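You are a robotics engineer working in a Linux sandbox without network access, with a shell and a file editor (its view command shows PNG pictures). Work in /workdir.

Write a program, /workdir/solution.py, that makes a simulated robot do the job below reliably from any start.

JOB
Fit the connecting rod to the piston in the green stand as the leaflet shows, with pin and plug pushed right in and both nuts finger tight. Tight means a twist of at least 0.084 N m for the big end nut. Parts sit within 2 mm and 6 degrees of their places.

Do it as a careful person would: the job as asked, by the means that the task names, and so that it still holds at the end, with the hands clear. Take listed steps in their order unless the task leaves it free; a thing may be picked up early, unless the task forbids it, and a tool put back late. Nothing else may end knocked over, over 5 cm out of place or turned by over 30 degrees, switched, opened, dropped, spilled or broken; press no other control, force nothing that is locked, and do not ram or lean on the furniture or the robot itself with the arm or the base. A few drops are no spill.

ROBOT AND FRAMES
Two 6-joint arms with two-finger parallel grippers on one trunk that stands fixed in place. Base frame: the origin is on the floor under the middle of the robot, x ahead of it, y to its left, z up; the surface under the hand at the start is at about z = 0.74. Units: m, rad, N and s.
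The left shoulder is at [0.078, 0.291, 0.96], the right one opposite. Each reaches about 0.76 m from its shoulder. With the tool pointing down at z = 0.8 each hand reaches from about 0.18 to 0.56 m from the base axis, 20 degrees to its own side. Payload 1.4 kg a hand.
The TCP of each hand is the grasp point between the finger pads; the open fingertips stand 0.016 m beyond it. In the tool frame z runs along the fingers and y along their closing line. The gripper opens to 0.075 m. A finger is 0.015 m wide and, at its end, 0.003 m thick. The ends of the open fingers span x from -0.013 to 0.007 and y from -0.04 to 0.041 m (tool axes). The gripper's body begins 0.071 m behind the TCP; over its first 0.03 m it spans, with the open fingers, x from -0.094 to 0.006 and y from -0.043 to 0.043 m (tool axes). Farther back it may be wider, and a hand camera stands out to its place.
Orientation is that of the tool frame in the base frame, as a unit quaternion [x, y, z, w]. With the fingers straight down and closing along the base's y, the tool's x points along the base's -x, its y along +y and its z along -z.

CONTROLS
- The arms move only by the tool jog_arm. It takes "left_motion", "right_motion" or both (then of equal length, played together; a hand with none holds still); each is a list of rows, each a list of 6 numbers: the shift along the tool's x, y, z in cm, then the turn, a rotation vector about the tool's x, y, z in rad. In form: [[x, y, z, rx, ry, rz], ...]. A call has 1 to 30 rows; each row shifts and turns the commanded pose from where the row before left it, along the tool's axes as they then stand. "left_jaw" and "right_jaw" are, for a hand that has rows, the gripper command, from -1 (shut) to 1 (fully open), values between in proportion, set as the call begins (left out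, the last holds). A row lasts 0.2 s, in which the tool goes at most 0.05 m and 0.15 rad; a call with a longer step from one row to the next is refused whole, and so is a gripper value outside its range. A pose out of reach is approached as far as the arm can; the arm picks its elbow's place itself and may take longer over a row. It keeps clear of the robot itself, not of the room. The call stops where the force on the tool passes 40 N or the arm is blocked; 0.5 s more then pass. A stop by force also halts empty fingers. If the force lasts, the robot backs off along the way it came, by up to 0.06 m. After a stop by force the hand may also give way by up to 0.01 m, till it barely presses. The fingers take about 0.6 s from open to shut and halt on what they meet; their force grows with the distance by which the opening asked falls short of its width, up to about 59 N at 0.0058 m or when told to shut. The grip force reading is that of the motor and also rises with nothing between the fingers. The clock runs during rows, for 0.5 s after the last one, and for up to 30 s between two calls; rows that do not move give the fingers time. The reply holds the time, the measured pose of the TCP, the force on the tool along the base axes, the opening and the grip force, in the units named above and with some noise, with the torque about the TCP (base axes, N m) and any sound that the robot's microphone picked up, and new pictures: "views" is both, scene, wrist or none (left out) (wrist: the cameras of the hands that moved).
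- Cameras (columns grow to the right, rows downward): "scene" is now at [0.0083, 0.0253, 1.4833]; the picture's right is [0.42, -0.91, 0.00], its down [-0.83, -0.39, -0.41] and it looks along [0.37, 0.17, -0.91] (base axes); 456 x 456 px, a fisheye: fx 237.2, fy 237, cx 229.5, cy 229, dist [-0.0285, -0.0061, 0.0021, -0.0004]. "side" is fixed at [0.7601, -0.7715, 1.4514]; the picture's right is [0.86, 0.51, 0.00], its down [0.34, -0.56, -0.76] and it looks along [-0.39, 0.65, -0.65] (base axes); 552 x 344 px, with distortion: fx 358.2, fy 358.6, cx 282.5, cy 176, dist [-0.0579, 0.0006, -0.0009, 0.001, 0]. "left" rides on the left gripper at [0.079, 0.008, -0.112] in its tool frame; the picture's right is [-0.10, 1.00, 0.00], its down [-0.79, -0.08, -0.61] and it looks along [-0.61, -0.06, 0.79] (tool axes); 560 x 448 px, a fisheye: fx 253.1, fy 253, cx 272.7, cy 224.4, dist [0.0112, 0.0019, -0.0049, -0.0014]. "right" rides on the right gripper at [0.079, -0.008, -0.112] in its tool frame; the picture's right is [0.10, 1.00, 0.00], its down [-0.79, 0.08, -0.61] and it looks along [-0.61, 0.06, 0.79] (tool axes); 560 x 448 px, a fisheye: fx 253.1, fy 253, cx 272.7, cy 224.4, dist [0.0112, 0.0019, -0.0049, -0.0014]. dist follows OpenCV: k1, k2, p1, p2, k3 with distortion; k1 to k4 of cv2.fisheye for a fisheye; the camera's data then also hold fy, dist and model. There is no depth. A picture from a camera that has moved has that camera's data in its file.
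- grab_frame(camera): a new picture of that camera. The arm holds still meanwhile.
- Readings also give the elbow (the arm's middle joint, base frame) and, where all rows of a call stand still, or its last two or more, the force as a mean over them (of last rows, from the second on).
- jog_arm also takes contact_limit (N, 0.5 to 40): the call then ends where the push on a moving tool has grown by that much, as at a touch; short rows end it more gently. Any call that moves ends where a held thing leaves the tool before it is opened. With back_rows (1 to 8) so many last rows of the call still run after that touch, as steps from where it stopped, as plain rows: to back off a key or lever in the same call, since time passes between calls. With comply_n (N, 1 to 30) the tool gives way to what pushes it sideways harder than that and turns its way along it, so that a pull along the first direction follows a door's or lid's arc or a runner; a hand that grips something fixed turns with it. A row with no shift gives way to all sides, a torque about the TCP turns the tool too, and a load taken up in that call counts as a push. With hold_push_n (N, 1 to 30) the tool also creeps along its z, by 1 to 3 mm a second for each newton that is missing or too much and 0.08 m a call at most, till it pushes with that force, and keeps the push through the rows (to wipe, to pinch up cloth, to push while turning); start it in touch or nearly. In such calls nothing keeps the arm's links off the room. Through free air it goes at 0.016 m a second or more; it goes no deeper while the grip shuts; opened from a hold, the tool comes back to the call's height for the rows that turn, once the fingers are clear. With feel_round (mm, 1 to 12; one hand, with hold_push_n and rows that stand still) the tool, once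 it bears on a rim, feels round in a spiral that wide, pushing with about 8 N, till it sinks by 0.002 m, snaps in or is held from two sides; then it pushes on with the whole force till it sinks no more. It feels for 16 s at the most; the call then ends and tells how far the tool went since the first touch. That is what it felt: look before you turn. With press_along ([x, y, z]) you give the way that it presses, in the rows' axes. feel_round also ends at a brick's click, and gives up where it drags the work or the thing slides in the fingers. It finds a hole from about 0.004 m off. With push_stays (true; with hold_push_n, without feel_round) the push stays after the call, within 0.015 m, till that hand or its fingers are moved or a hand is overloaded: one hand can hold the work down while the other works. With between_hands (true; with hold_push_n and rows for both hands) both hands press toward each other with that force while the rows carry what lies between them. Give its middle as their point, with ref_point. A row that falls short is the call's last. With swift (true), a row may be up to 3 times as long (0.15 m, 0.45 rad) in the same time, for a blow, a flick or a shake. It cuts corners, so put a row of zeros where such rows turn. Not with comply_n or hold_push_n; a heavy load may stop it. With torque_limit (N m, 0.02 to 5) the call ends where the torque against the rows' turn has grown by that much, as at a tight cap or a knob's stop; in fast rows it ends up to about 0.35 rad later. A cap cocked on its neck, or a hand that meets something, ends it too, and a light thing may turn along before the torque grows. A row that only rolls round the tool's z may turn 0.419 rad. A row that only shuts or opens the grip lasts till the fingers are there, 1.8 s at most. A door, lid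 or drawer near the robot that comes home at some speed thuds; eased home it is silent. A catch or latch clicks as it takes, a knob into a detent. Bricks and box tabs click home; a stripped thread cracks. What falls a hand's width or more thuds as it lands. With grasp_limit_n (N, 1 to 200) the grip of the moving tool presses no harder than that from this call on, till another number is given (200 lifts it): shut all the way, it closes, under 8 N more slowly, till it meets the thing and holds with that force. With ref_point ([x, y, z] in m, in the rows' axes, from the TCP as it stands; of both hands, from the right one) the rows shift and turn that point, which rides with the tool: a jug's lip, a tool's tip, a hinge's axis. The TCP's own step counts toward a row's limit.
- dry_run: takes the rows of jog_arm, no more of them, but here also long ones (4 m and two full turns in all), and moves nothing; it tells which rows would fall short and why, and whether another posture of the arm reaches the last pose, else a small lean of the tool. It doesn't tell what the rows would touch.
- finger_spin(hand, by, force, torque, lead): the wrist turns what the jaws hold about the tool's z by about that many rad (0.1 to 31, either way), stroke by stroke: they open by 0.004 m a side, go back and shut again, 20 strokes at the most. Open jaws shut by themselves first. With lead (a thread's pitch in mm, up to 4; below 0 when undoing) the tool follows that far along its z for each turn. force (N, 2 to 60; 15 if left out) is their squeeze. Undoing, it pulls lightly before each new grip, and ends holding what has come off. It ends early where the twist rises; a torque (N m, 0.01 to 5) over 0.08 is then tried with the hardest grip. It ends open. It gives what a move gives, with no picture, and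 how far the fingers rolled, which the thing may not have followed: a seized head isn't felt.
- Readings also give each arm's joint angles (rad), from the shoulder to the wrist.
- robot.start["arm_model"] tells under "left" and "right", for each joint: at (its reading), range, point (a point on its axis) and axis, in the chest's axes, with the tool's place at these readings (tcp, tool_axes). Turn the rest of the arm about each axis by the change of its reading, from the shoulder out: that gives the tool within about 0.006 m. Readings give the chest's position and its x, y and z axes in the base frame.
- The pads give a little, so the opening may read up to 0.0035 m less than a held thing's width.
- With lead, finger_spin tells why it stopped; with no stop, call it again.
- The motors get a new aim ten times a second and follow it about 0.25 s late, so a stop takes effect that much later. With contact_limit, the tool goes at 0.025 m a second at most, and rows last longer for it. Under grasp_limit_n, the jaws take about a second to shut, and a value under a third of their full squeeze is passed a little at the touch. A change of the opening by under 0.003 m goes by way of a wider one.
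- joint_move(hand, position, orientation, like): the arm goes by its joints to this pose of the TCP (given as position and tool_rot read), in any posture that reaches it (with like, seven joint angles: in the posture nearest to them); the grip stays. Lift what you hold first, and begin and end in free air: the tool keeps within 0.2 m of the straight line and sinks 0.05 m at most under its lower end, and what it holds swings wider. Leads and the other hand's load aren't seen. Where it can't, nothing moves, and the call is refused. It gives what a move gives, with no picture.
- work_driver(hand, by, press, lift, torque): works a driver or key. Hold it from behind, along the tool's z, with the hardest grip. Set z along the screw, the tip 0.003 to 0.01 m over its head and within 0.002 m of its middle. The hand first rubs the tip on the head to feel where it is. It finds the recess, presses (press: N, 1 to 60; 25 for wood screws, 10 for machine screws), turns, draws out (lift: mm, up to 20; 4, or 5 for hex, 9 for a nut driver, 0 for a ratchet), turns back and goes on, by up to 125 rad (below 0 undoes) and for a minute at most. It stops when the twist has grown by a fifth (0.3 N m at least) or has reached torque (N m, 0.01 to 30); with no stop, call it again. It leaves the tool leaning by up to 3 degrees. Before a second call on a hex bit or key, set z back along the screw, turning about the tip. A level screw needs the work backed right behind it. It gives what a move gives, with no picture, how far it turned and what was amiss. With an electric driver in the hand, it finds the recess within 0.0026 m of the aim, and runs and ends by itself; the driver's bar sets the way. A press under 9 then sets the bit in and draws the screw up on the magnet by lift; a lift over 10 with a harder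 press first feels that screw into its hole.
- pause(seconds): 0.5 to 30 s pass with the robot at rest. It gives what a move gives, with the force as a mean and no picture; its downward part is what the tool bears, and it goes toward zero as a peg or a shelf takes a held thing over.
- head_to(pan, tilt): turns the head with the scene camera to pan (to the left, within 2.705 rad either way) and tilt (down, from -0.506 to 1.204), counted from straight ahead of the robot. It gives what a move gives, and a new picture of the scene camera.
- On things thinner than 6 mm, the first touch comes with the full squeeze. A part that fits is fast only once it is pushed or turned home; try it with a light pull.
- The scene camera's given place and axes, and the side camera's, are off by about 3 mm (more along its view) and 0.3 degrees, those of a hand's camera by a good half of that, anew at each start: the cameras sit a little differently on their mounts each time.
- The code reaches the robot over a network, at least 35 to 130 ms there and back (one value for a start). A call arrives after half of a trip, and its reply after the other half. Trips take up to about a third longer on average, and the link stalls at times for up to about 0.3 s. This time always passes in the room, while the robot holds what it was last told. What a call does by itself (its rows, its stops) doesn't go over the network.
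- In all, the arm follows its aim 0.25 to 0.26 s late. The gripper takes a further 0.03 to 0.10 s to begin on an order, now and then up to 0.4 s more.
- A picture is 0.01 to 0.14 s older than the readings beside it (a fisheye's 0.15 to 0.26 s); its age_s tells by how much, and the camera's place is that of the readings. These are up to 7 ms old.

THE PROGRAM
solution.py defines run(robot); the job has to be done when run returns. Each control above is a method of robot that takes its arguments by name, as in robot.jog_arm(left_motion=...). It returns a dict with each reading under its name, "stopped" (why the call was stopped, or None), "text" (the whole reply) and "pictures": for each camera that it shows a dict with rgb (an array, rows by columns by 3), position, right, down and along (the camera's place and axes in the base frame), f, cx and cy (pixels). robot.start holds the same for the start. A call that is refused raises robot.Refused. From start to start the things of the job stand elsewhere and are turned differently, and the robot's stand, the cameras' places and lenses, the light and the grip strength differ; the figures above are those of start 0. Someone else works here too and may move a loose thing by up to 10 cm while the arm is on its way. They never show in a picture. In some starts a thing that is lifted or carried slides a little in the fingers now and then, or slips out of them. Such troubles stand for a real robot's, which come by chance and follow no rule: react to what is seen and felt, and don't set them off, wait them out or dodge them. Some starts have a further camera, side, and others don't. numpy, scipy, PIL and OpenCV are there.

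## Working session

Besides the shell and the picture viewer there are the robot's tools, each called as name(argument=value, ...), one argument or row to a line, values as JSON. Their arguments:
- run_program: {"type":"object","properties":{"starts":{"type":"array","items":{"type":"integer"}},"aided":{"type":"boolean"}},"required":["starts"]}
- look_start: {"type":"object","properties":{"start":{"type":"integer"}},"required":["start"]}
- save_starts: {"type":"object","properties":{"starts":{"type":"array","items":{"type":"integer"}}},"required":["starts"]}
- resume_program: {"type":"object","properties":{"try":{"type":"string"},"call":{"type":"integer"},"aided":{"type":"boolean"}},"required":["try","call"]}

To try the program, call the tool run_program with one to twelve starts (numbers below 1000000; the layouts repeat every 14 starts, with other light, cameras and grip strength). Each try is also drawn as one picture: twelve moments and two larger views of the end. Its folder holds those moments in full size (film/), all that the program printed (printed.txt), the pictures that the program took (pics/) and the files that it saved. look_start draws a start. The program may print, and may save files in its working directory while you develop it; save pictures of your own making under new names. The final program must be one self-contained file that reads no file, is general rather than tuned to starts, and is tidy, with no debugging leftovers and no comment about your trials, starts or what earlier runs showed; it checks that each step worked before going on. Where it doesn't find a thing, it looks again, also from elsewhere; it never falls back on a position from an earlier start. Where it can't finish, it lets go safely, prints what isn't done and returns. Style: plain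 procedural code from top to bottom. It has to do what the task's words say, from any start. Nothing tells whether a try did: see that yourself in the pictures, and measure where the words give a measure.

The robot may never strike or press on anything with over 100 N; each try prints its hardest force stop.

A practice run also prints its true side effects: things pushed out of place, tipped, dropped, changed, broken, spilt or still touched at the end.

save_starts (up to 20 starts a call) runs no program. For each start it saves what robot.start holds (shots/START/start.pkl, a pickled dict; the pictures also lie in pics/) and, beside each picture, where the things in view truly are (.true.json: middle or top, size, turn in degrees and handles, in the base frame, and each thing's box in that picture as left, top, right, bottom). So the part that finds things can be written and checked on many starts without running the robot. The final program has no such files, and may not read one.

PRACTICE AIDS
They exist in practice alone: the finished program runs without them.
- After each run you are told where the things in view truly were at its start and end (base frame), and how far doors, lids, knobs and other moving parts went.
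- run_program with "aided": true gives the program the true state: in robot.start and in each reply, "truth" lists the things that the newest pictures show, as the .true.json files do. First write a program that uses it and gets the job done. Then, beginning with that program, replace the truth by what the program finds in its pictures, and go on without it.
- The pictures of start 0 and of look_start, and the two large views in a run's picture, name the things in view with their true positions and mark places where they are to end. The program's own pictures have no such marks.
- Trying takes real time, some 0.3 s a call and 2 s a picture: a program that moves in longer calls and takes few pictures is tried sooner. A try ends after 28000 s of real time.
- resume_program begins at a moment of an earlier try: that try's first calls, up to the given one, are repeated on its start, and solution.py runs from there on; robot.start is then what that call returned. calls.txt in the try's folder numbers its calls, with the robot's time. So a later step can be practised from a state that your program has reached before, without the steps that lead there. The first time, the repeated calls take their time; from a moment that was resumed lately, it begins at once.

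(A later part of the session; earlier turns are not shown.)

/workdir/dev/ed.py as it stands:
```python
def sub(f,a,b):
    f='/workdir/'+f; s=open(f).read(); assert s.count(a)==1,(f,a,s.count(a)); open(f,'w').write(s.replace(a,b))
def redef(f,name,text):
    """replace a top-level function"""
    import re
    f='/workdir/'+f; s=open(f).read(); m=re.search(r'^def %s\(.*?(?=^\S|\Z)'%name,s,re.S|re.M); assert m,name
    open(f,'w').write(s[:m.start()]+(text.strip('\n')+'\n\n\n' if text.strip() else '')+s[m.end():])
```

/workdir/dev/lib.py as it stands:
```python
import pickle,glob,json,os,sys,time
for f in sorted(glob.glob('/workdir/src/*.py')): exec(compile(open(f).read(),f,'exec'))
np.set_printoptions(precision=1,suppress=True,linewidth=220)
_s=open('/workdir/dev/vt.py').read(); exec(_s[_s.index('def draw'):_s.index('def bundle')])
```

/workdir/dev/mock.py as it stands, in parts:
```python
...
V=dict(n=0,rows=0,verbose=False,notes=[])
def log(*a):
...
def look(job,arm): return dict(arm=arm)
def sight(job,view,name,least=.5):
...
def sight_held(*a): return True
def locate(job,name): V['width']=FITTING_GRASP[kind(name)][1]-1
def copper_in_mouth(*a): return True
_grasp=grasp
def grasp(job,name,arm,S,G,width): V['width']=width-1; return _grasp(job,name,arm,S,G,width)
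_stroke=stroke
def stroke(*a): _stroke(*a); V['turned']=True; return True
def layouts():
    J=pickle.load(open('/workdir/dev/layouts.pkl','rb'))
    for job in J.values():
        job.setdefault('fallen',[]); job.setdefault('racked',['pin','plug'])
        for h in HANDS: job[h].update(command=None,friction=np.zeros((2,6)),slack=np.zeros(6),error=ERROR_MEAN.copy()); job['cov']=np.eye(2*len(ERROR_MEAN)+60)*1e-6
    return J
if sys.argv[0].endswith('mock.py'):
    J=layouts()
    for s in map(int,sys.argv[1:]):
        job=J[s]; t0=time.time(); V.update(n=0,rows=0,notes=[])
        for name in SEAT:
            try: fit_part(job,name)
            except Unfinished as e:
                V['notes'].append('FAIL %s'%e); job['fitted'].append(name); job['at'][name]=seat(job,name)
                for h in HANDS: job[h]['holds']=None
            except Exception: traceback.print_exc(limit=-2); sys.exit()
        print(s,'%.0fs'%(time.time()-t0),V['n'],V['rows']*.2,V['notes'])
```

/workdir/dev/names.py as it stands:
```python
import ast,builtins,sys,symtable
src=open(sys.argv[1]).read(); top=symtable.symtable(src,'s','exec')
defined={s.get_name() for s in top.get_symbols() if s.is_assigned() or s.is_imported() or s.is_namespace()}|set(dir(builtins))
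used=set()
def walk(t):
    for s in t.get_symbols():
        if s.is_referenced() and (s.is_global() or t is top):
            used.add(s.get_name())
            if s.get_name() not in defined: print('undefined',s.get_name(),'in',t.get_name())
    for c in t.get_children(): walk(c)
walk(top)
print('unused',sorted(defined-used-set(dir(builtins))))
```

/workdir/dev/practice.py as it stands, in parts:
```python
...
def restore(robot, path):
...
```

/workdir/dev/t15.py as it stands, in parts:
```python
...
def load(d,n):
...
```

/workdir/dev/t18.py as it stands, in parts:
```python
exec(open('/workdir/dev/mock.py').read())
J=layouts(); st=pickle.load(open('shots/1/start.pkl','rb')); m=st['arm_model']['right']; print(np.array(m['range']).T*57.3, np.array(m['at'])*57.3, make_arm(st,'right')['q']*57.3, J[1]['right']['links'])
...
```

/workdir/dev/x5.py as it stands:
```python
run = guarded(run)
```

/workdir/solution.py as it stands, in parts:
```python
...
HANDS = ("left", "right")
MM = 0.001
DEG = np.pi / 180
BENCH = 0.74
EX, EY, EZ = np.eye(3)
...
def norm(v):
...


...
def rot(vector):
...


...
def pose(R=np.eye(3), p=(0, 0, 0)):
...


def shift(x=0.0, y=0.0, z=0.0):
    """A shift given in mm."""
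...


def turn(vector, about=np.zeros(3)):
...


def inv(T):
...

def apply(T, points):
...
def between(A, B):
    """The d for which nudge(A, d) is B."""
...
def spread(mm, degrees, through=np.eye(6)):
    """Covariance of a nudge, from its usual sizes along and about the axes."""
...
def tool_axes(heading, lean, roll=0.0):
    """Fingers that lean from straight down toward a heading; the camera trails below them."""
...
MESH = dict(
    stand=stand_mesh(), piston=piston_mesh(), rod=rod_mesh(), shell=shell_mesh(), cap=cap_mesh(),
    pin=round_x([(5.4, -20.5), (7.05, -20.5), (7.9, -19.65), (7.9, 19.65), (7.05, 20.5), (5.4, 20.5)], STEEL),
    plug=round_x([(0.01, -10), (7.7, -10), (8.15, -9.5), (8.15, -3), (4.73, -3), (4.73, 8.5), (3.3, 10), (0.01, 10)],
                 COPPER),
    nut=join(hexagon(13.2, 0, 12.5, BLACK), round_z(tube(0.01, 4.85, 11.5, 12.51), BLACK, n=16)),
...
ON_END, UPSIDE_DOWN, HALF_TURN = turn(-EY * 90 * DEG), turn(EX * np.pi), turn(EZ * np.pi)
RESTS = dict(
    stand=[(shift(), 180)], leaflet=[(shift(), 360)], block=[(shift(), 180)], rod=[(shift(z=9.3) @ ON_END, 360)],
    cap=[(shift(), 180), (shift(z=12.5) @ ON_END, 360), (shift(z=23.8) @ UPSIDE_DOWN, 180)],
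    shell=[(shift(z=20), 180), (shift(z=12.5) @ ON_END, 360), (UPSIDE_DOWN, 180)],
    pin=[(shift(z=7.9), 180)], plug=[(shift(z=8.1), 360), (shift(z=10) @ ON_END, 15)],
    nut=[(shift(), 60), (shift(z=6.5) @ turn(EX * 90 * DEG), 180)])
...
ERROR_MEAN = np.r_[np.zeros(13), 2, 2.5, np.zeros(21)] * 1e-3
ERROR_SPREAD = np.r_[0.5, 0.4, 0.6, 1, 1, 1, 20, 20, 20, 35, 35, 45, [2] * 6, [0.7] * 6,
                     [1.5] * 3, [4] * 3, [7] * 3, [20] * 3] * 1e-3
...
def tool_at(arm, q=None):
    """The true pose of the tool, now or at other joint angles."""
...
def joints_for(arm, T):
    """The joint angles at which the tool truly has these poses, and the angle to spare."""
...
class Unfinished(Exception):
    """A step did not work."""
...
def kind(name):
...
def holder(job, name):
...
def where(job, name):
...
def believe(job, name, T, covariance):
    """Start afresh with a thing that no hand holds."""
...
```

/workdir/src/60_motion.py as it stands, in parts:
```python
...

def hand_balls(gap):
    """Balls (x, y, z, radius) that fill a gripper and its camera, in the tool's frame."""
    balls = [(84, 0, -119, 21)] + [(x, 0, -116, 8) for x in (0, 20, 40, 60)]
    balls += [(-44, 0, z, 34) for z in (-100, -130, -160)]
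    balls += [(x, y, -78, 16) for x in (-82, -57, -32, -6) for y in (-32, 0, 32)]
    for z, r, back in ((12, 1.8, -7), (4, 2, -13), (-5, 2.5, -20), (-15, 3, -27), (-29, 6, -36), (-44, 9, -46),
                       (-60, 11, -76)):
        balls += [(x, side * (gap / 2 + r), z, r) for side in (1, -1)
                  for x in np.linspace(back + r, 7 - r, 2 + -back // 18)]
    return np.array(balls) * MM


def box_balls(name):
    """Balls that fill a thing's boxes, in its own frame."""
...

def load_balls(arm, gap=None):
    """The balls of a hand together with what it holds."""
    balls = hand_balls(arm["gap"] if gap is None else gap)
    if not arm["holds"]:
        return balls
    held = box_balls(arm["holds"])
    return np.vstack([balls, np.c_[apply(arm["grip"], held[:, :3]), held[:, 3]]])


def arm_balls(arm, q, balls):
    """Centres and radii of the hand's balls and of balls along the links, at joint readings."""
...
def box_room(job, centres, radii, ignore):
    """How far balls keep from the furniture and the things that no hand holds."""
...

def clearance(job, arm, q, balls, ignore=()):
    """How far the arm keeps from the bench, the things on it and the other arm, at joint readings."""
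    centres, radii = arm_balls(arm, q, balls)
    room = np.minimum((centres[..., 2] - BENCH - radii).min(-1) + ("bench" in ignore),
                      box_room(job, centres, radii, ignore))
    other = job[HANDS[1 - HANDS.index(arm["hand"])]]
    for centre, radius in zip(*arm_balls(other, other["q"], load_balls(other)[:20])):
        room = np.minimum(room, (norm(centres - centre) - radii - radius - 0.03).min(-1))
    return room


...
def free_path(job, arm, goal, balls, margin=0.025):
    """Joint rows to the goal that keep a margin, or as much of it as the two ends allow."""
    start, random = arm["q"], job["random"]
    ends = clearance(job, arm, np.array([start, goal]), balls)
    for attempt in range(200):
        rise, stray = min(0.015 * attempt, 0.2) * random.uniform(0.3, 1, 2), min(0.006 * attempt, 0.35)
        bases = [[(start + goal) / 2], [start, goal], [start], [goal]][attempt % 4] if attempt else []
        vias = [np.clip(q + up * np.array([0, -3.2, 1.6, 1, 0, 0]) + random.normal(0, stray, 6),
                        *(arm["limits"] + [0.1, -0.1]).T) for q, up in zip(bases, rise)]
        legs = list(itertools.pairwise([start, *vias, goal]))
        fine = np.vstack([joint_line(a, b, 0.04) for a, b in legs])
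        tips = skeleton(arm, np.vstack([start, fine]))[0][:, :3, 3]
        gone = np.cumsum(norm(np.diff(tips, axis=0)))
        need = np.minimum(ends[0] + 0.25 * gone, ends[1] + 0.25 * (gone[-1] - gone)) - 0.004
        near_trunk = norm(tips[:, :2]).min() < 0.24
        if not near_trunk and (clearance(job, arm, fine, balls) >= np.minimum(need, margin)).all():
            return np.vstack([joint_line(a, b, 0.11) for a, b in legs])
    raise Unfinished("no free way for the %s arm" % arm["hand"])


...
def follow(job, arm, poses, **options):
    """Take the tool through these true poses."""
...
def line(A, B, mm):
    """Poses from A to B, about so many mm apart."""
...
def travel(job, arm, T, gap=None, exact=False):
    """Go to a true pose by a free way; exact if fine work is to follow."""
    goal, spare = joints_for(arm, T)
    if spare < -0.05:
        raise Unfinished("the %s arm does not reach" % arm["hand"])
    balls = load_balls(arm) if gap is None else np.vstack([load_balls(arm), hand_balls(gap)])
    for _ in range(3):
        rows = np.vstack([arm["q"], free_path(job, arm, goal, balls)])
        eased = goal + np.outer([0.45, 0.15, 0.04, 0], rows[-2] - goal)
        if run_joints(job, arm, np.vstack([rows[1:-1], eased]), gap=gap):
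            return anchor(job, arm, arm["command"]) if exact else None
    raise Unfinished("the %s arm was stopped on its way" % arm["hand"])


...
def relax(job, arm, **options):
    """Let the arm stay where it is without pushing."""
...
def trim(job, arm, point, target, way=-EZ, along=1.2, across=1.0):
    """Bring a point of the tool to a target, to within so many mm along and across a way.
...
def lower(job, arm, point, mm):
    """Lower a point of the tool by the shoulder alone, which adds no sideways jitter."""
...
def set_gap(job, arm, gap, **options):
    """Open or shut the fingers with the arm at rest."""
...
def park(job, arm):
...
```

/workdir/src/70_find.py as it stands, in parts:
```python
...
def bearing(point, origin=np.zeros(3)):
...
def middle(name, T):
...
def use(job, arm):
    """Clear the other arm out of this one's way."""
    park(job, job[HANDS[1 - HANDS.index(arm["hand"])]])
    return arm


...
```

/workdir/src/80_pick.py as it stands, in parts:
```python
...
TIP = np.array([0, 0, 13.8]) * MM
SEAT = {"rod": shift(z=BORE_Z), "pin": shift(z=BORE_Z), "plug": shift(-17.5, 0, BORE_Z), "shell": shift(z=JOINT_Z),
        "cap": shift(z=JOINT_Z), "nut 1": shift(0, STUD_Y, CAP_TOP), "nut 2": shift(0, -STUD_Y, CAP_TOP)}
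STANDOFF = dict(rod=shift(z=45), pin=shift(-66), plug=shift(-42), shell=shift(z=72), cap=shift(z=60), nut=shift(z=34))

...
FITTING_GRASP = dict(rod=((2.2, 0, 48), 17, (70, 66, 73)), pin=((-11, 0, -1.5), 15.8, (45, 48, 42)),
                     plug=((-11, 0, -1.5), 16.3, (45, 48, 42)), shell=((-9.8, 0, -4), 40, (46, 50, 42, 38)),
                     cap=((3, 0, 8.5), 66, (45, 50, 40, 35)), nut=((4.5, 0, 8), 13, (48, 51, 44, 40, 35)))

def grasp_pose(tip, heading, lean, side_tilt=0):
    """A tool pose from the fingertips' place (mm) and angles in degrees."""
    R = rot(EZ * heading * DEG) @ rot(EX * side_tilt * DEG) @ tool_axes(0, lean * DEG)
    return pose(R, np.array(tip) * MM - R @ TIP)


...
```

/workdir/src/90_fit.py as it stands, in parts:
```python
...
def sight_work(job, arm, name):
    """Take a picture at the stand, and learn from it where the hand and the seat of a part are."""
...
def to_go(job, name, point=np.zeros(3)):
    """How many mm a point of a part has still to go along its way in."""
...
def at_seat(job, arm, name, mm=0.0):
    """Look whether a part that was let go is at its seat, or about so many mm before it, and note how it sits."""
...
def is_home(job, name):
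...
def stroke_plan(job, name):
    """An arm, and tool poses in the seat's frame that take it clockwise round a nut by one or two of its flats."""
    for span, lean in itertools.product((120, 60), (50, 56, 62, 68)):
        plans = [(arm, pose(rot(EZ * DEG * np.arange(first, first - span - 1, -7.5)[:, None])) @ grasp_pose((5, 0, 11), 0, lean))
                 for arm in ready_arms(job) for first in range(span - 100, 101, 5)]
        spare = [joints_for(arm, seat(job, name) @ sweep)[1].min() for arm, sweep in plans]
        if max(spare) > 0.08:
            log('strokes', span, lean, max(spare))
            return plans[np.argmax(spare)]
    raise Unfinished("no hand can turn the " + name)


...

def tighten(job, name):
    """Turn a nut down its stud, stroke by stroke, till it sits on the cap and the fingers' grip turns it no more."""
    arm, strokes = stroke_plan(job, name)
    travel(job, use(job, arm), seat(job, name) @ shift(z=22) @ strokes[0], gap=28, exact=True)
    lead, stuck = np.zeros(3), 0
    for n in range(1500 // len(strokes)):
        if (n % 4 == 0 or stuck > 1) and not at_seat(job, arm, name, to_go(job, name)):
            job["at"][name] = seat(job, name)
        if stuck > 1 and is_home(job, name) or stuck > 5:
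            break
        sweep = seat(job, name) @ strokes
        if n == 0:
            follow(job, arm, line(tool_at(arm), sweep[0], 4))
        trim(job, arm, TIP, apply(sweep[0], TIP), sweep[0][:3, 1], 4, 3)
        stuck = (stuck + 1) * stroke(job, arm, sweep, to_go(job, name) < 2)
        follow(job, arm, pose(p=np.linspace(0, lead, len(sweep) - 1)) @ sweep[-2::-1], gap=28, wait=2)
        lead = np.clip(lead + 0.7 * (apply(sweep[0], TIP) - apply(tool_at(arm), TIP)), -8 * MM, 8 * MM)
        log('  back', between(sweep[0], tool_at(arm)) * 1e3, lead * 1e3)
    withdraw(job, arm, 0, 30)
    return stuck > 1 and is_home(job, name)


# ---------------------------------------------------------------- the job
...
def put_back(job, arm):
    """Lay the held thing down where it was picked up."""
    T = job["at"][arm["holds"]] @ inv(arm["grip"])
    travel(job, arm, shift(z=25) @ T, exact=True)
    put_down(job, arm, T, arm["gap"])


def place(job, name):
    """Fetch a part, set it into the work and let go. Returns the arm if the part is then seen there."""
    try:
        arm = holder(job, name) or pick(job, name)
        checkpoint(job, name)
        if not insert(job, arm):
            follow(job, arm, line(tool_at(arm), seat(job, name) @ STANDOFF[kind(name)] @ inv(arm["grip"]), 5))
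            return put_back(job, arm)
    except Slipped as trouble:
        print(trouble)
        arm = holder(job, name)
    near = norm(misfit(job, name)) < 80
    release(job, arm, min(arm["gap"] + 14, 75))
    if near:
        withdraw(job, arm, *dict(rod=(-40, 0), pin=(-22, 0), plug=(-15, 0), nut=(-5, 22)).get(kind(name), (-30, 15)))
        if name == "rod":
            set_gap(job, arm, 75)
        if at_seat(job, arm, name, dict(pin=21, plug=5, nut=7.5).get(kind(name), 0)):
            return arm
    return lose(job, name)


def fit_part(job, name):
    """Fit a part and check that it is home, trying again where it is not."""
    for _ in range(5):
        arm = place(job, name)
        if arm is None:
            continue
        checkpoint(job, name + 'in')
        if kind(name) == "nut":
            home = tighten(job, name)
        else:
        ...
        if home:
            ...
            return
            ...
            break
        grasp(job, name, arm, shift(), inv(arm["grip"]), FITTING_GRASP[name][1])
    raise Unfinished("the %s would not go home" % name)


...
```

```bash
cd /workdir; cat > /tmp/e.py <<'E'
exec(open('/workdir/dev/ed.py').read())
redef('src/60_motion.py','clearance','''
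def clearance(job, arm, q, balls, ignore=(), other=None):
    """How far the arm keeps from the bench, the things on it and perhaps the other arm, at joint readings."""
    centres, radii = arm_balls(arm, q, balls)
    room = np.minimum((centres[..., 2] - BENCH - radii).min(-1) + ("bench" in ignore),
                      box_room(job, centres, radii, ignore))
    for centre, radius in zip(*arm_balls(other, other["q"], BODY_BALLS)) if other else ():
        room = np.minimum(room, (norm(centres - centre) - radii - radius - 0.03).min(-1))
    return room


def other_arm(job, arm):
    return job[HANDS[1 - HANDS.index(arm["hand"])]]
''')
redef('src/60_motion.py','hand_balls','''
# Balls (x, y, z, radius) that fill a hand's camera, its bracket, the motor and the fingers' rail, in the tool's frame.
BODY_BALLS = np.array([(84, 0, -119, 21)] + [(x, 0, -116, 8) for x in (0, 20, 40, 60)]
                      + [(-44, 0, z, 34) for z in (-100, -130, -160)]
                      + [(x, y, -78, 16) for x in (-82, -57, -32, -6) for y in (-32, 0, 32)]) * MM


def finger_balls(gap):
    rows = ((12, 1.8, -7), (4, 2, -13), (-5, 2.5, -20), (-15, 3, -27), (-29, 6, -36), (-44, 9, -46), (-60, 11, -76))
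    return np.array([(x, side * (gap / 2 + r), z, r) for z, r, back in rows for side in (1, -1)
                     for x in np.linspace(back + r, 7 - r, 2 + -back // 18)]) * MM
''')
redef('src/60_motion.py','load_balls','''
def load_balls(arm, gap):
    """The balls of a hand together with what it holds."""
    balls = np.vstack([BODY_BALLS, finger_balls(gap)])
    if not arm["holds"]:
        return balls
    held = box_balls(arm["holds"])
    return np.vstack([balls, np.c_[apply(arm["grip"], held[:, :3]), held[:, 3]]])
''')
sub('src/60_motion.py','''    start, random = arm["q"], job["random"]
    ends = clearance(job, arm, np.array([start, goal]), balls)''','''    start, random, other = arm["q"], job["random"], other_arm(job, arm)
    ends = clearance(job, arm, np.array([start, goal]), balls, (), other)''')
sub('src/60_motion.py','(clearance(job, arm, fine, balls) >=','(clearance(job, arm, fine, balls, (), other) >=')
sub('src/60_motion.py','''    balls = load_balls(arm) if gap is None else np.vstack([load_balls(arm), hand_balls(gap)])''','''    balls = np.vstack([load_balls(arm, arm["gap"])] + ([finger_balls(gap)] if gap else []))''')
sub('src/70_find.py','''    park(job, job[HANDS[1 - HANDS.index(arm["hand"])]])''','''    park(job, other_arm(job, arm))''')
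s=open('src/80_pick.py').read()
s=s[:s.index('def grasp_pose')].replace('rod=shift(z=45), pin=shift(-66), plug=shift(-42), shell=shift(z=72), cap=shift(z=60), nut','rod=shift(-40, 0, 47), pin=shift(-66), plug=shift(-42), shell=shift(z=72), cap=shift(z=60),\n                nut').rstrip('\n')+'''

# Where each thing can be pinched just to move it: a point in its frame, the fingers' closing line and the width.
PINCHES = dict(rod=[((0, 0, 62), EY, 18)], cap=[((0, 0, 11), EY, 66), ((0, 0, 15), EX, 25)], pin=[((0, 0, 0), EY, 16)],
               shell=[((-10, 0, -4), EY, 40), ((10, 0, -4), EY, 40), ((0, 0, -14), EX, 25)],
               plug=[((-6.5, 0, 0), rot(EX * a * DEG) @ EY, 16) for a in range(0, 180, 15)],
               nut=[((0, 0, 6.3), line, 14) for line in [EZ] + [rot(EZ * a * DEG) @ EY for a in range(0, 180, 10)]])


def grasp_pose(tip, lean):
    """A tool pose that heads along x, from the fingertips' place (mm) and the lean (degrees)."""
    R = tool_axes(0, lean * DEG)
    return pose(R, np.array(tip) * MM - R @ TIP)


def likenesses(name):
    """The turns after which a thing is the same as before, or becomes so when it is gripped."""
    if kind(name) == "nut":
        return [turn(EZ * yaw * DEG) for yaw in range(0, 360, 15) if yaw % 60 != 30]
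    return [shift()] if name == "plug" else [shift(), HALF_TURN]


def seat(job, name, arm=None):
    """Where a part belongs, going by the part that carries it. A nut faces the arm that brings it."""
    carrier = "stand" if name == "rod" else "piston" if name in ("pin", "plug") else "rod"
    T = job["at"][carrier] @ inv(SEAT.get(carrier, shift())) @ SEAT[name]
    arm = arm or holder(job, name)
    if kind(name) == "nut" and arm:
        return T @ turn(EZ * (bearing(T[:3, 3], arm["base"]) - bearing(T[:3, 0])))
    return T


def fitting_grasps(job, name):
    """The grasps in which a thing can be fitted. 'tool' is the tool's pose in the frame of a likeness of it."""
    tip, width, leans = FITTING_GRASP[kind(name)]
    grasps = []
    for arm, (rank, lean) in itertools.product(ready_arms(job), enumerate(leans)):
        G = grasp_pose(tip, lean)
        q, spare = joints_for(arm, seat(job, name, arm) @ np.array([STANDOFF[kind(name)] @ G, G]))
        if spare.min() > 0.08 and clearance(job, arm, q, BODY_BALLS, [name]).min() > 0.003:
            cost = 0.15 * rank + 0.1 / spare.min()
            grasps += [dict(arm=arm, like=S, tool=G, width=width, cost=cost + 0.3 * abs(np.sin(3 * bearing(S[:3, 0]))))
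                       for S in likenesses(name)]
    return grasps


def pinch_grasps(job, name, leans, tilts):
    """Grasps that are good enough to move a resting thing, for pairs of a lean and a tilt to the side."""
    T, grasps = job["at"][name], []
    floor = BENCH + (10 if name in job["racked"] else 2) * MM
    for (point, closing, width), back in itertools.product(PINCHES[kind(name)], (-1, 1)):
        if abs(T[2, :3] @ closing) < 0.1:
            tilt = tilts * 14 / width
            R = rot(EZ * (bearing(T[:3, :3] @ closing) + back * np.pi / 2)) @ rot(EX * tilt[:, None]) @ tool_axes(0, leans[:, None])
            tips = apply(T, np.array(point) * MM) + 3 * MM * R[..., 2]
            lowest = tips[:, 2] - np.abs(R[:, 2]) @ [6.5, opening(width) / 2, 1.5] * MM
            tools = inv(T) @ pose(R, tips + np.maximum(floor - lowest, 0)[:, None] * EZ - R @ TIP)
            grasps += [dict(arm=arm, like=shift(), tool=G, width=width, cost=cost, end=T)
                       for arm in ready_arms(job) for G, cost in zip(tools, 0.3 * np.abs(leans) + 6 * tilts ** 2)]
    return grasps


def tips_needed(name, T):
    """By how many quarter turns a resting thing has to be tipped before it can be taken for fitting."""
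    up = T[2, :3]
    return round(dict(rod=0, pin=abs(up[0]), plug=abs(up[0]), nut=1 - abs(up[2])).get(kind(name), 1 - up[2]))


def tipping_grasps(job, name):
    """Grasps in which a thing can be swung about the closing line, so that it falls on a better side when let go."""
    T, grasps = job["at"][name], []
    for lean in np.array([48, 40, -30, -38]) * DEG:
        for plan in pinch_grasps(job, name, np.array([lean]), np.zeros(1)):
            tool = T @ plan["tool"]
            end = turn(tool[:3, 1] * np.sign(lean) * 78 * DEG, apply(tool, TIP)) @ T
            if tips_needed(name, end) < tips_needed(name, T):
                grasps.append(dict(plan, end=end))
    return grasps


def opening(width):
    return min(width + 16, 75)


def strain(job, name, arm, width, tools):
    """How awkward it is for an arm to grasp a thing at these tool poses and lift it; infinite where it cannot."""
    q, spare = joints_for(arm, np.array([tools, shift(z=25) @ tools]))
    cost, reached = np.full(len(tools), np.inf), spare.min(0) > 0.05
    q, spare = q[:, reached], spare.min(0)[reached]
    support = ["bench", "block"] if name in job["racked"] else ["bench"]
    room = np.minimum(clearance(job, arm, q, BODY_BALLS, [name]) - 0.002,
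                      clearance(job, arm, q, finger_balls(opening(width)), [name] + support)).min(0)
    cost[reached] = 0.1 * norm(q[0, :, 4:]) ** 2 + 0.08 / spare + np.where(room > -0.001, 0.005 / (room + 0.003), np.inf)
    return cost


def ranked(job, name, grasps):
    """Those of the grasps that can be made on the thing where it lies, the easiest first."""
    found = []
    for hand, width in sorted({(plan["arm"]["hand"], plan["width"]) for plan in grasps}):
        group = [plan for plan in grasps if plan["arm"] is job[hand] and plan["width"] == width]
        tools = job["at"][name] @ np.array([plan["like"] @ plan["tool"] for plan in group])
        found += [dict(plan, cost=plan["cost"] + more)
                  for plan, more in zip(group, strain(job, name, job[hand], width, tools)) if more < np.inf]
    return sorted(found, key=lambda plan: plan["cost"])


def handier_place(job, name, grasps, wanted):
    """One of the grasps, with a 'goal' for the tool that sets the thing down where a wanted grasp can be made."""
    T, random, n = job["at"][name], job["random"], 1200
    centre, balls = middle(name, T) * [1, 1, 0], box_balls(name)
    spots = apply(job["at"]["stand"], random.uniform([-0.28, -0.33, 0], [-0.05, 0.33, 0], (n, 3))) * [1, 1, 0]
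    yaws = random.uniform(-np.pi, np.pi, n)
    moves = pose(rot(EZ * yaws[:, None]), spots) @ pose(p=-centre)
    room = box_room(job, (moves @ T @ pose(p=balls[:, None, :3]))[..., :3, 3].swapaxes(0, 1), balls[:, 3], [name])
    free = (room > 0.025) & (spots[:, 0] > 0.3)
    moves, cost = moves[free], (norm(spots - centre) + 0.1 * np.abs(yaws))[free] + 0.01 / room[free]
    wanted = sorted(wanted, key=lambda plan: plan["cost"])[:14]
    if wanted:
        cost += 2 * np.min([plan["cost"] + strain(job, name, plan["arm"], plan["width"], moves @ T @ plan["like"] @ plan["tool"])
                            for plan in wanted], axis=0)
    choices = []
    for plan in grasps:
        if len(choices) < 12 and all(plan["arm"] is not other["arm"] or norm(between(plan["tool"], other["tool"])) > 0.35
                                     for other in choices):
            tool = plan["end"] @ plan["tool"]
            lowest = min(apply(plan["end"], MESH[kind(name)]["edge"])[..., 2].min(),
                         apply(tool, finger_balls(opening(plan["width"]))[:, :3])[:, 2].min() - 4 * MM)
            goals = moves @ pose(p=(BENCH + MM - lowest) * EZ) @ tool
            total = plan["cost"] + cost + strain(job, name, plan["arm"], plan["width"], goals)
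            choices.append(dict(plan, goal=goals[total.argmin()], cost=total.min()))
    return min((plan for plan in choices if plan["cost"] < np.inf), key=lambda plan: plan["cost"], default=None)


def plan_grasp(job, name):
    """A grasp for fitting a thing, or else one with a goal on the bench that brings such a grasp nearer."""
    tipped = tips_needed(name, job["at"][name])
    wanted = tipping_grasps(job, name) if tipped else fitting_grasps(job, name)
    direct = ranked(job, name, wanted)
    plan = None
    if not direct or direct[0]["cost"] > 2:
        n = 2400 // len(PINCHES[kind(name)])
        leans, tilts = job["random"].triangular(-20, 48, 56, n) * DEG, job["random"].triangular(-28, 0, 28, n) * DEG
        shifting = ranked(job, name, pinch_grasps(job, name, leans, tilts))
        if shifting and wanted and (not direct or direct[0]["cost"] > shifting[0]["cost"] + 1):
            plan = handier_place(job, name, shifting, wanted)
    if direct and not plan:
        plan = handier_place(job, name, direct, []) if tipped else direct[0]
    if not plan:
        raise Unfinished("no hand can take the %s from where it lies to its place" % name)
    log('plan', name, plan['arm']['hand'] + ' %.1f' % plan['cost'], plan.get('goal', [None])[0], direct and direct[0]['cost'])
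    return plan


def grasp(job, name, plan):
    """Take a thing and lift it a little. False if it is no longer there or does not sit well in the fingers."""
    arm, G, width, exact = use(job, plan["arm"]), plan["tool"], plan["width"], "goal" not in plan
    job["at"][name] = job["at"][name] @ plan["like"]
    T = job["at"][name] @ G
    over = pose(p=0.05 * T[:3, 2] * [1, 1, 0] + 0.095 * EZ) @ T
    if exact and kind(name) in ("plug", "shell", "nut") and strain(job, name, arm, width, over[None])[0] < 2:
        travel(job, arm, over, gap=opening(width))
        sight(job, look(job, arm), name)
    travel(job, arm, shift(z=25) @ job["at"][name] @ G, gap=opening(width), exact=True)
    if not sight(job, look(job, arm), name):
        return False
    T = job["at"][name] @ G
    follow(job, arm, line(shift(z=25) @ T, T, 4))
    for back in range(4):
        trim(job, arm, TIP, apply(T @ shift(z=-back), TIP), T[:3, 2], *((0.7, 1.3) if exact and name != "rod" else (1.5, 1.5)))
        set_gap(job, arm, 0, grasp_limit_n=30)
        log('  shut', arm['gap'], (apply(inv(T) @ tool_at(arm), TIP) - TIP) * 1e3)
        if name not in job["racked"] or arm["gap"] < width + 0.5 or back == 3:
            break
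        set_gap(job, arm, opening(width))  # the fingers have met the rails that the part lies on
    missed = apply(inv(T) @ tool_at(arm), TIP) - TIP
    arm["holds"], arm["grip"] = name, pose(p=-missed * [1, 0, 1]) @ inv(G)
    follow(job, arm, line(tool_at(arm), shift(z=30) @ T, 5), wait=2)
    log('grasp', name, arm['hand'], arm['gap'], between(inv(G), arm['grip']) * 1e3)
    if abs(arm["gap"] - width + 1) < 4 and (not exact or sight_held(job, look(job, arm), spread(1.5, [3, 5, 3]))):
        if name in job["racked"]:
            job["racked"].remove(name)
        return True
    put_down(job, arm, T)
    return False


def release(job, arm):
    name = arm["holds"]
    T, arm["holds"] = where(job, name), None
    believe(job, name, T, spread(2, 3))
    relax(job, arm)
    set_gap(job, arm, opening(arm["gap"] - 2))


def put_down(job, arm, T):
    """Lower the tool to this pose, let go and rise again."""
    follow(job, arm, line(tool_at(arm), T, 4))
    lower(job, arm, TIP, np.clip((tool_at(arm) - T)[2, 3] / MM + 1, 0, 8))
    release(job, arm)
    follow(job, arm, line(tool_at(arm), shift(z=30) @ tool_at(arm), 8))


def pick(job, name):
    """Take a thing with a grasp in which it can be fitted, after moving or tipping it if need be."""
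    for _ in range(9):
        locate(job, name)
        plan = plan_grasp(job, name)
        if grasp(job, name, plan):
            if "goal" not in plan:
                return plan["arm"]
            travel(job, plan["arm"], shift(z=25) @ plan["goal"])
            put_down(job, plan["arm"], plan["goal"])
    raise Unfinished("the %s could not be picked up" % name)


'''
open('src/80_pick.py','w').write(s)
sub('src/90_fit.py','grasp_pose((5, 0, 11), 0, lean)','grasp_pose((5, 0, 11), lean)')
sub('src/90_fit.py','put_down(job, arm, T, arm["gap"])','put_down(job, arm, T)')
sub('src/90_fit.py','release(job, arm, min(arm["gap"] + 14, 75))','release(job, arm)')
sub('src/90_fit.py','grasp(job, name, arm, shift(), inv(arm["grip"]), FITTING_GRASP[name][1])','grasp(job, name, dict(arm=arm, like=shift(), tool=inv(arm["grip"]), width=FITTING_GRASP[name][1]))')
E
python3 /tmp/e.py; dev/build.sh dev/practice.py dev/x5.py; python3 dev/names.py solution.py
python3 - <<'E'
s=open('/workdir/dev/mock.py').read()
s=s.replace("def grasp(job,name,arm,S,G,width): V['width']=width-1; return _grasp(job,name,arm,S,G,width)","def grasp(job,name,plan): V['width']=plan['width']-1; return _grasp(job,name,plan)")
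s=s.replace("def locate(job,name): V['width']=FITTING_GRASP[kind(name)][1]-1","""def locate(job,name):
    if name in job['racked']: return
    T=job['at'][name]; k=kind(name); rest=RESTS[k][tips_needed(name,T)][0]; c=middle(name,T)
    ax=0 if k in('plug','pin') or k=='nut' else 2 if k=='rod' or tips_needed(name,T)==1 else 1
    N=turn(EZ*(bearing(T[:3,ax])-bearing(rest[:3,ax])))@rest; job['at'][name]=pose(p=(c-middle(name,N))*[1,1,0]+EZ*BENCH)@N""")
a=s.index('def layouts'); b=s.index("if sys.argv[0]")
s=s[:a]+'''def layouts():
    J=pickle.load(open('/workdir/dev/layouts.pkl','rb'))
    for s in (12,13): J[s]=copy.deepcopy(J[0])
    for s,job in J.items():
        job.update(fallen=[],racked=['pin','plug']); job['cov']=np.eye(2*len(ERROR_MEAN)+60)*1e-6
        for h in HANDS: job[h].update(command=None,friction=np.zeros((2,6)),slack=np.zeros(6),error=ERROR_MEAN+ERROR_SPREAD*np.random.default_rng(int(os.environ.get('SEED',0))).normal(size=36)*('SEED' in os.environ))
        D={}
        for f in glob.glob(f'/workdir/shots/{s}/pics/*.true.json')+glob.glob(f'/workdir/shots/{s+14}/pics/*.true.json'):
            X=json.load(open(f)); X=X if isinstance(X,list) else X.get('things',X)
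            for t in X:
                w={'connecting rod':'rod','bearing shell':'shell','rod cap':'cap','big end nut':'nut 1','pin block':'block'}.get(t['name'])
                if w=='nut 1' and w in D and norm(np.subtract(D[w]['centre'],t['centre']))>.01: w='nut 2'
                if w and 'centre' in t: D[w]=t
        for w,t in D.items():
            N=turn(EZ*(t['yaw']+dict(rod=ROD_YAW).get(w,90))*DEG)@RESTS[kind(w)][0][0]
            if w=='block' and N[:3,0]@job['at']['stand'][:3,0]<0: N=N@HALF_TURN
            N=pose(p=(t['centre']-middle(w,N))*[1,1,0]+EZ*BENCH)@N
            if w=='rod' and s<12 and w in job['at'] and V['verbose']: print(s,between(job['at'][w],N)*1e3)
            job['at'][w]=N
        T=job['at']['block']; job['at']['pin']=T@shift(0,49.6,17.7); job['at']['plug']=T@shift(1.3,4.2,17.7)
    return J
ROD_YAW=0
'''+s[b:]
open('/workdir/dev/mock.py','w').write(s)
E
python3 - <<'E'
exec(open('/workdir/dev/mock.py').read()); V['verbose']=True; layouts()
E
```

```text
1909 solution.py
unused ['STUD_TOP', 'blend', 'force', 'os', 'restore']
0 [  -43.5   -87.2     0.     -0.1    -0.1 -1521.2]
1 [  -95.3   -19.4     0.     -0.     -0.1 -1552. ]
2 [  -51.    -76.5     0.     -0.1    -0.1 -1551.4]
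4 [   17.9   -97.2     0.      0.2     0.1 -1545.2]
5 [  -43.6   -87.8     0.      0.     -0.1 -1564.3]
6 [  -66.6   -76.1     0.     -0.      0.1 -1620.8]
7 [  -79.1   -55.5     0.      0.     -0.1 -1552.8]
8 [  -89.8   -54.6     0.     -0.      0.  -1613.8]
9 [  -90.1   -54.1     0.      0.1     0.1 -1578.1]
10 [  -82.3   -44.5     0.     -0.1     0.  -1554.9]
11 [  -57.7   -80.6     0.     -0.2     0.  -1614.6]
```

```bash
cd /workdir; sed -i 's/^ROD_YAW=0/ROD_YAW=90/' dev/mock.py; export OMP_NUM_THREADS=1 OPENBLAS_NUM_THREADS=1; (python3 dev/mock.py 0 1 2 3 4 5 6 > /tmp/a 2>&1 & python3 dev/mock.py 7 8 9 10 11 12 13 > /tmp/b 2>&1; wait); cat /tmp/a /tmp/b | tr -d "'"
```

```text
0 5s 133 304.7 [rod right 1.7*, rod left 0.4, pin right 0.6, plug right 0.4, shell left 0.4, cap left 0.9, nut 1 right 0.7, 120 56, FAIL the left arm does not reach, nut 2 right 0.6, 120 56, FAIL the right arm does not reach]
1 10s 159 393.90000000000003 [rod left 2.0*, rod right 0.4, pin right 0.7, plug right 0.4, shell left 2.7, cap right 0.7, nut 1 right 4.4*, nut 1 left 0.6, 120 62, nut 2 right 0.6, 120 62, FAIL the right arm does not reach]
2 5s 154 366.40000000000003 [rod left 1.8*, rod left 0.5, pin right 1.1, plug right 0.5, shell left 0.9, cap left 1.3, nut 1 left 0.7, 120 50, nut 2 right 0.8, 120 50]
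3 2s 124 275.40000000000003 [FAIL no hand can take the rod from where it lies to its place, pin right 0.8, plug right 0.5, shell right 0.4, cap right 0.6, nut 1 right 0.6, 120 50, nut 2 right 0.8, 120 50]
4 8s 168 382.8 [rod left 0.9, pin left 1.5, plug left 1.0, shell left 2.1*, shell left 0.5, cap left 2.2*, cap left 0.5, nut 1 left 3.3*, nut 1 left 0.5, 120 50, nut 2 left 0.8, 120 50]
5 5s 154 365.6 [rod left 2.0*, rod right 0.4, pin right 0.6, plug right 0.4, shell right 0.9, cap left 0.7, nut 1 right 0.6, 120 62, nut 2 right 0.6, 120 62]
6 4s 143 325.5 [rod left 1.9*, rod right 0.5, pin right 0.6, plug right 0.4, shell right 1.5, cap left 0.7, nut 1 right 0.6, 120 62, FAIL the left arm does not reach, nut 2 right 0.5, 120 62]
7 8s 146 333.8 [rod left 2.1*, rod left 0.5, pin left 0.8, plug left 0.7, shell left 0.4, cap left 0.5, nut 1 left 0.7, 120 62, nut 2 right 2.3*, nut 2 left 0.6, 120 62, FAIL the left arm does not reach]
8 4s 154 371.20000000000005 [rod left 2.0*, rod right 0.4, pin left 0.6, plug left 0.4, shell left 1.3, cap right 0.7, nut 1 right 0.7, 120 62, nut 2 right 0.8, 120 62, FAIL the right arm does not reach]
9 3s 148 330.6 [rod left 2.7*, rod left 0.6, pin left 0.8, plug left 0.6, shell left 0.5, cap left 1.0, nut 1 left 0.5, 120 50, nut 2 left 0.9, 120 50, FAIL the left arm does not reach]
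10 5s 152 328.0 [rod right 1.3, pin right 0.7, plug right 0.4, shell right 0.6, cap left 2.7*, cap right 1.0, nut 1 right 0.7, 60 50, nut 2 right 0.6, 60 50]
11 10s 175 416.3 [rod left 2.0*, rod right 0.5, pin right 0.6, plug right 0.4, shell right 1.9*, shell left 0.4, cap left 2.4*, cap right 0.6, nut 1 right 0.7, 120 62, nut 2 right 0.6, 120 62]
12 4s 132 300.2 [rod left 1.9*, rod right 0.4, pin right 0.6, plug right 0.4, shell left 0.4, cap left 0.6, nut 1 right 0.6, 120 56, FAIL the left arm does not reach, nut 2 right 0.5, 120 56, FAIL the right arm does not reach]
13 4s 133 310.3 [rod left 2.2*, rod right 0.4, pin left 0.6, plug left 0.3, shell right 0.9, cap left 0.8, nut 1 right 0.6, 120 56, FAIL the left arm does not reach, nut 2 right 0.6, 120 56, FAIL the right arm does not reach]
```

```bash
cd /workdir; cat > /tmp/e.py <<'E'
exec(open('/workdir/dev/ed.py').read())
s=open('src/80_pick.py').read()
a=s.index('# Where each thing can be pinched'); b=s.index('def grasp_pose')
s=s[:a]+'''# Where each thing can be pinched just to move it: a point in its frame, the closing line, the width, and a cost.
PINCHES = dict(rod=[((0, 0, 62), EY, 18, 0)] + [((0, 0, 0), rot(EX * a * DEG) @ EY, 24, 1.5) for a in (-40, 40)],
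               cap=[((0, 0, 11), EY, 66, 0), ((0, 0, 15), EX, 25, 0)], pin=[((0, 0, 0), EY, 16, 0)],
               shell=[((-10, 0, -4), EY, 40, 0.3), ((10, 0, -4), EY, 40, 0.3), ((0, 0, -14), EX, 25, 0)],
               plug=[((-6.5, 0, 0), rot(EX * a * DEG) @ EY, 16, 0) for a in range(0, 180, 15)],
               nut=[((0, 0, 6.3), line, 14, 0) for line in [EZ] + [rot(EZ * a * DEG) @ EY for a in range(0, 180, 10)]])


'''+s[b:]
open('src/80_pick.py','w').write(s)
sub('src/80_pick.py','for (point, closing, width), back in','for (point, closing, width, cost), back in')
sub('src/80_pick.py','''cost=cost, end=T)
                       for arm in ready_arms(job) for G, cost in zip''','''cost=cost + more, end=T)
                       for arm in ready_arms(job) for G, more in zip''')
sub('src/90_fit.py','''        spare = [joints_for(arm, seat(job, name) @ sweep)[1].min() for arm, sweep in plans]
        if max(spare) > 0.08:''','''        spare = [joints_for(arm, seat(job, name) @ shift(z=15) @ sweep)[1].min() for arm, sweep in plans]
        if max(spare) > 0.08:''')
redef('src/90_fit.py','tighten','''
def tighten(job, name):
    """Turn a nut down its stud, stroke by stroke, till it sits on the cap and the fingers' grip turns it no more."""
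    arm, strokes = stroke_plan(job, name)
    half, lead, stuck = len(strokes) // 2, np.zeros(3), 0
    travel(job, use(job, arm), seat(job, name) @ shift(z=22) @ strokes[half], gap=28, exact=True)
    sight_work(job, arm, name)
    follow(job, arm, line(tool_at(arm), seat(job, name) @ strokes[half], 4) + list(seat(job, name) @ strokes[half::-1]))
    for n in range(1000 // len(strokes)):
        if (n % 4 == 0 or stuck > 1) and not at_seat(job, arm, name, to_go(job, name)):
            job["at"][name] = seat(job, name)
        if stuck > 1 and is_home(job, name) or stuck > 5:
            break
        sweep = seat(job, name) @ strokes
        trim(job, arm, TIP, apply(sweep[0], TIP), sweep[0][:3, 1], 4, 3)
        stuck = (stuck + 1) * stroke(job, arm, sweep, to_go(job, name) < 2)
        follow(job, arm, pose(p=np.linspace(0, lead, len(sweep) - 1)) @ sweep[-2::-1], gap=28, wait=2)
        lead = np.clip(lead + 0.7 * (apply(sweep[0], TIP) - apply(tool_at(arm), TIP)), -8 * MM, 8 * MM)
        log('  back', between(sweep[0], tool_at(arm)) * 1e3, lead * 1e3)
    follow(job, arm, seat(job, name) @ pose(p=np.linspace(0, 25 * MM * EZ, half)) @ strokes[:half])
    return stuck > 1 and is_home(job, name)
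''')
E
python3 /tmp/e.py; export OMP_NUM_THREADS=1 OPENBLAS_NUM_THREADS=1; (python3 dev/mock.py 0 1 2 3 4 5 6 > /tmp/a 2>&1 & python3 dev/mock.py 7 8 9 10 11 12 13 > /tmp/b 2>&1; wait); cat /tmp/a /tmp/b | tr -d "'" | sed 's/pin.*nut 1/nut 1/'
cat > dev/x4.py <<'E'
@guarded
def run(robot):
    job = restore(robot, '016_start0/ck_roddone.pkl')
    job['robot'].pause(seconds=1)
    for name in list(SEAT)[1:6]: fit_part(job, name)
E
dev/build.sh dev/practice.py dev/x4.py; python3 dev/names.py solution.py
```

```text
0 5s 152 377.20000000000005 [rod right 1.7*, rod left 0.5, nut 1 right 0.7, 120 62, nut 2 right 0.6, 120 62]
1 11s 129 294.3 [rod left 1.9*, rod right 0.4, nut 1 right 4.0*, FAIL no free way for the right arm, nut 2 right 0.6, 120 68]
2 5s 154 369.6 [rod left 1.9*, rod left 0.5, nut 1 left 0.7, 120 50, nut 2 right 0.8, 120 50]
3 2s 150 335.0 [rod right 4.7*, rod right 0.5, nut 1 right 0.6, 120 50, nut 2 right 0.8, 120 50]
4 8s 168 382.0 [rod left 0.9, nut 1 left 0.5, 120 50, nut 2 left 0.8, 120 50]
5 5s 154 369.0 [rod left 1.9*, rod right 0.4, nut 1 right 0.6, 120 62, nut 2 right 0.6, 120 62]
6 5s 155 371.3 [rod left 1.9*, rod right 0.4, nut 1 right 0.6, 120 68, nut 2 right 0.5, 120 62]
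7 8s 157 369.5 [rod left 2.1*, rod left 0.5, nut 1 left 0.7, 120 62, nut 2 right 2.3*, nut 2 left 0.6, 120 68]
8 5s 155 375.3 [rod left 1.9*, rod right 0.4, nut 1 right 0.7, 120 68, nut 2 right 0.8, 120 68]
9 4s 151 357.1 [rod left 2.7*, rod right 0.6, nut 1 left 0.5, 120 50, nut 2 left 0.9, 120 56]
10 5s 152 327.8 [rod right 1.3, nut 1 right 0.7, 60 50, nut 2 right 0.6, 60 50]
11 11s 175 422.5 [rod left 2.0*, rod right 0.4, nut 1 right 0.7, 120 62, nut 2 right 0.6, 120 62]
12 5s 155 375.70000000000005 [rod left 1.9*, rod right 0.4, nut 1 right 0.6, 120 62, nut 2 right 0.5, 120 62]
13 4s 156 386.0 [rod left 2.3*, rod right 0.6, nut 1 right 0.6, 120 62, nut 2 right 0.6, 120 62]
1914 solution.py
unused ['STUD_TOP', 'blend', 'force', 'os', 'run']
```

resume_program(
  try="016_start0",
  call=146,
  aided=true,
)

```text
start 0: the program ran to its end; ended at 849 s after 256 calls; force stops 0; side effects: none; picture: runs/024_start0/film.png
truly, at the start (base frame, m): connecting rod middle [0.432, 0.104, 0.749], turned -76.0 degrees; gudgeon pin middle [0.45, -0.119, 0.758], turned -76.0 degrees; pin plug middle [0.462, -0.163, 0.758], turned -76.0 degrees; bearing shell middle [0.437, -0.025, 0.75], turned 27.0 degrees; rod cap middle [0.402, 0.307, 0.752], turned -13.0 degrees; big end nut middle [0.645, -0.196, 0.746], turned 20.0 degrees; big end nut middle [0.617, -0.313, 0.746], turned 2.0 degrees; engine piston middle [0.57, 0.0, 0.781], turned -90.0 degrees; pin block middle [0.462, -0.167, 0.747], turned -76.0 degrees
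truly, at the end (base frame, m): connecting rod middle [0.57, 0.0, 0.852], turned 90.0 degrees; gudgeon pin middle [0.569, 0.0, 0.786], turned -90.0 degrees; pin plug middle [0.548, 0.0, 0.786], turned -91.0 degrees; bearing shell middle [0.569, 0.001, 0.881], turned 90.0 degrees; rod cap middle [0.57, 0.0, 0.903], turned -89.0 degrees; big end nut middle [0.57, 0.026, 0.921], turned -26.0 degrees; big end nut middle [0.617, -0.313, 0.746], turned 2.0 degrees; engine piston middle [0.57, 0.0, 0.781], turned -91.0 degrees; pin block middle [0.462, -0.167, 0.747], turned -77.0 degrees; leaflet middle [0.798, -0.243, 0.873], turned -93.0 degrees
```

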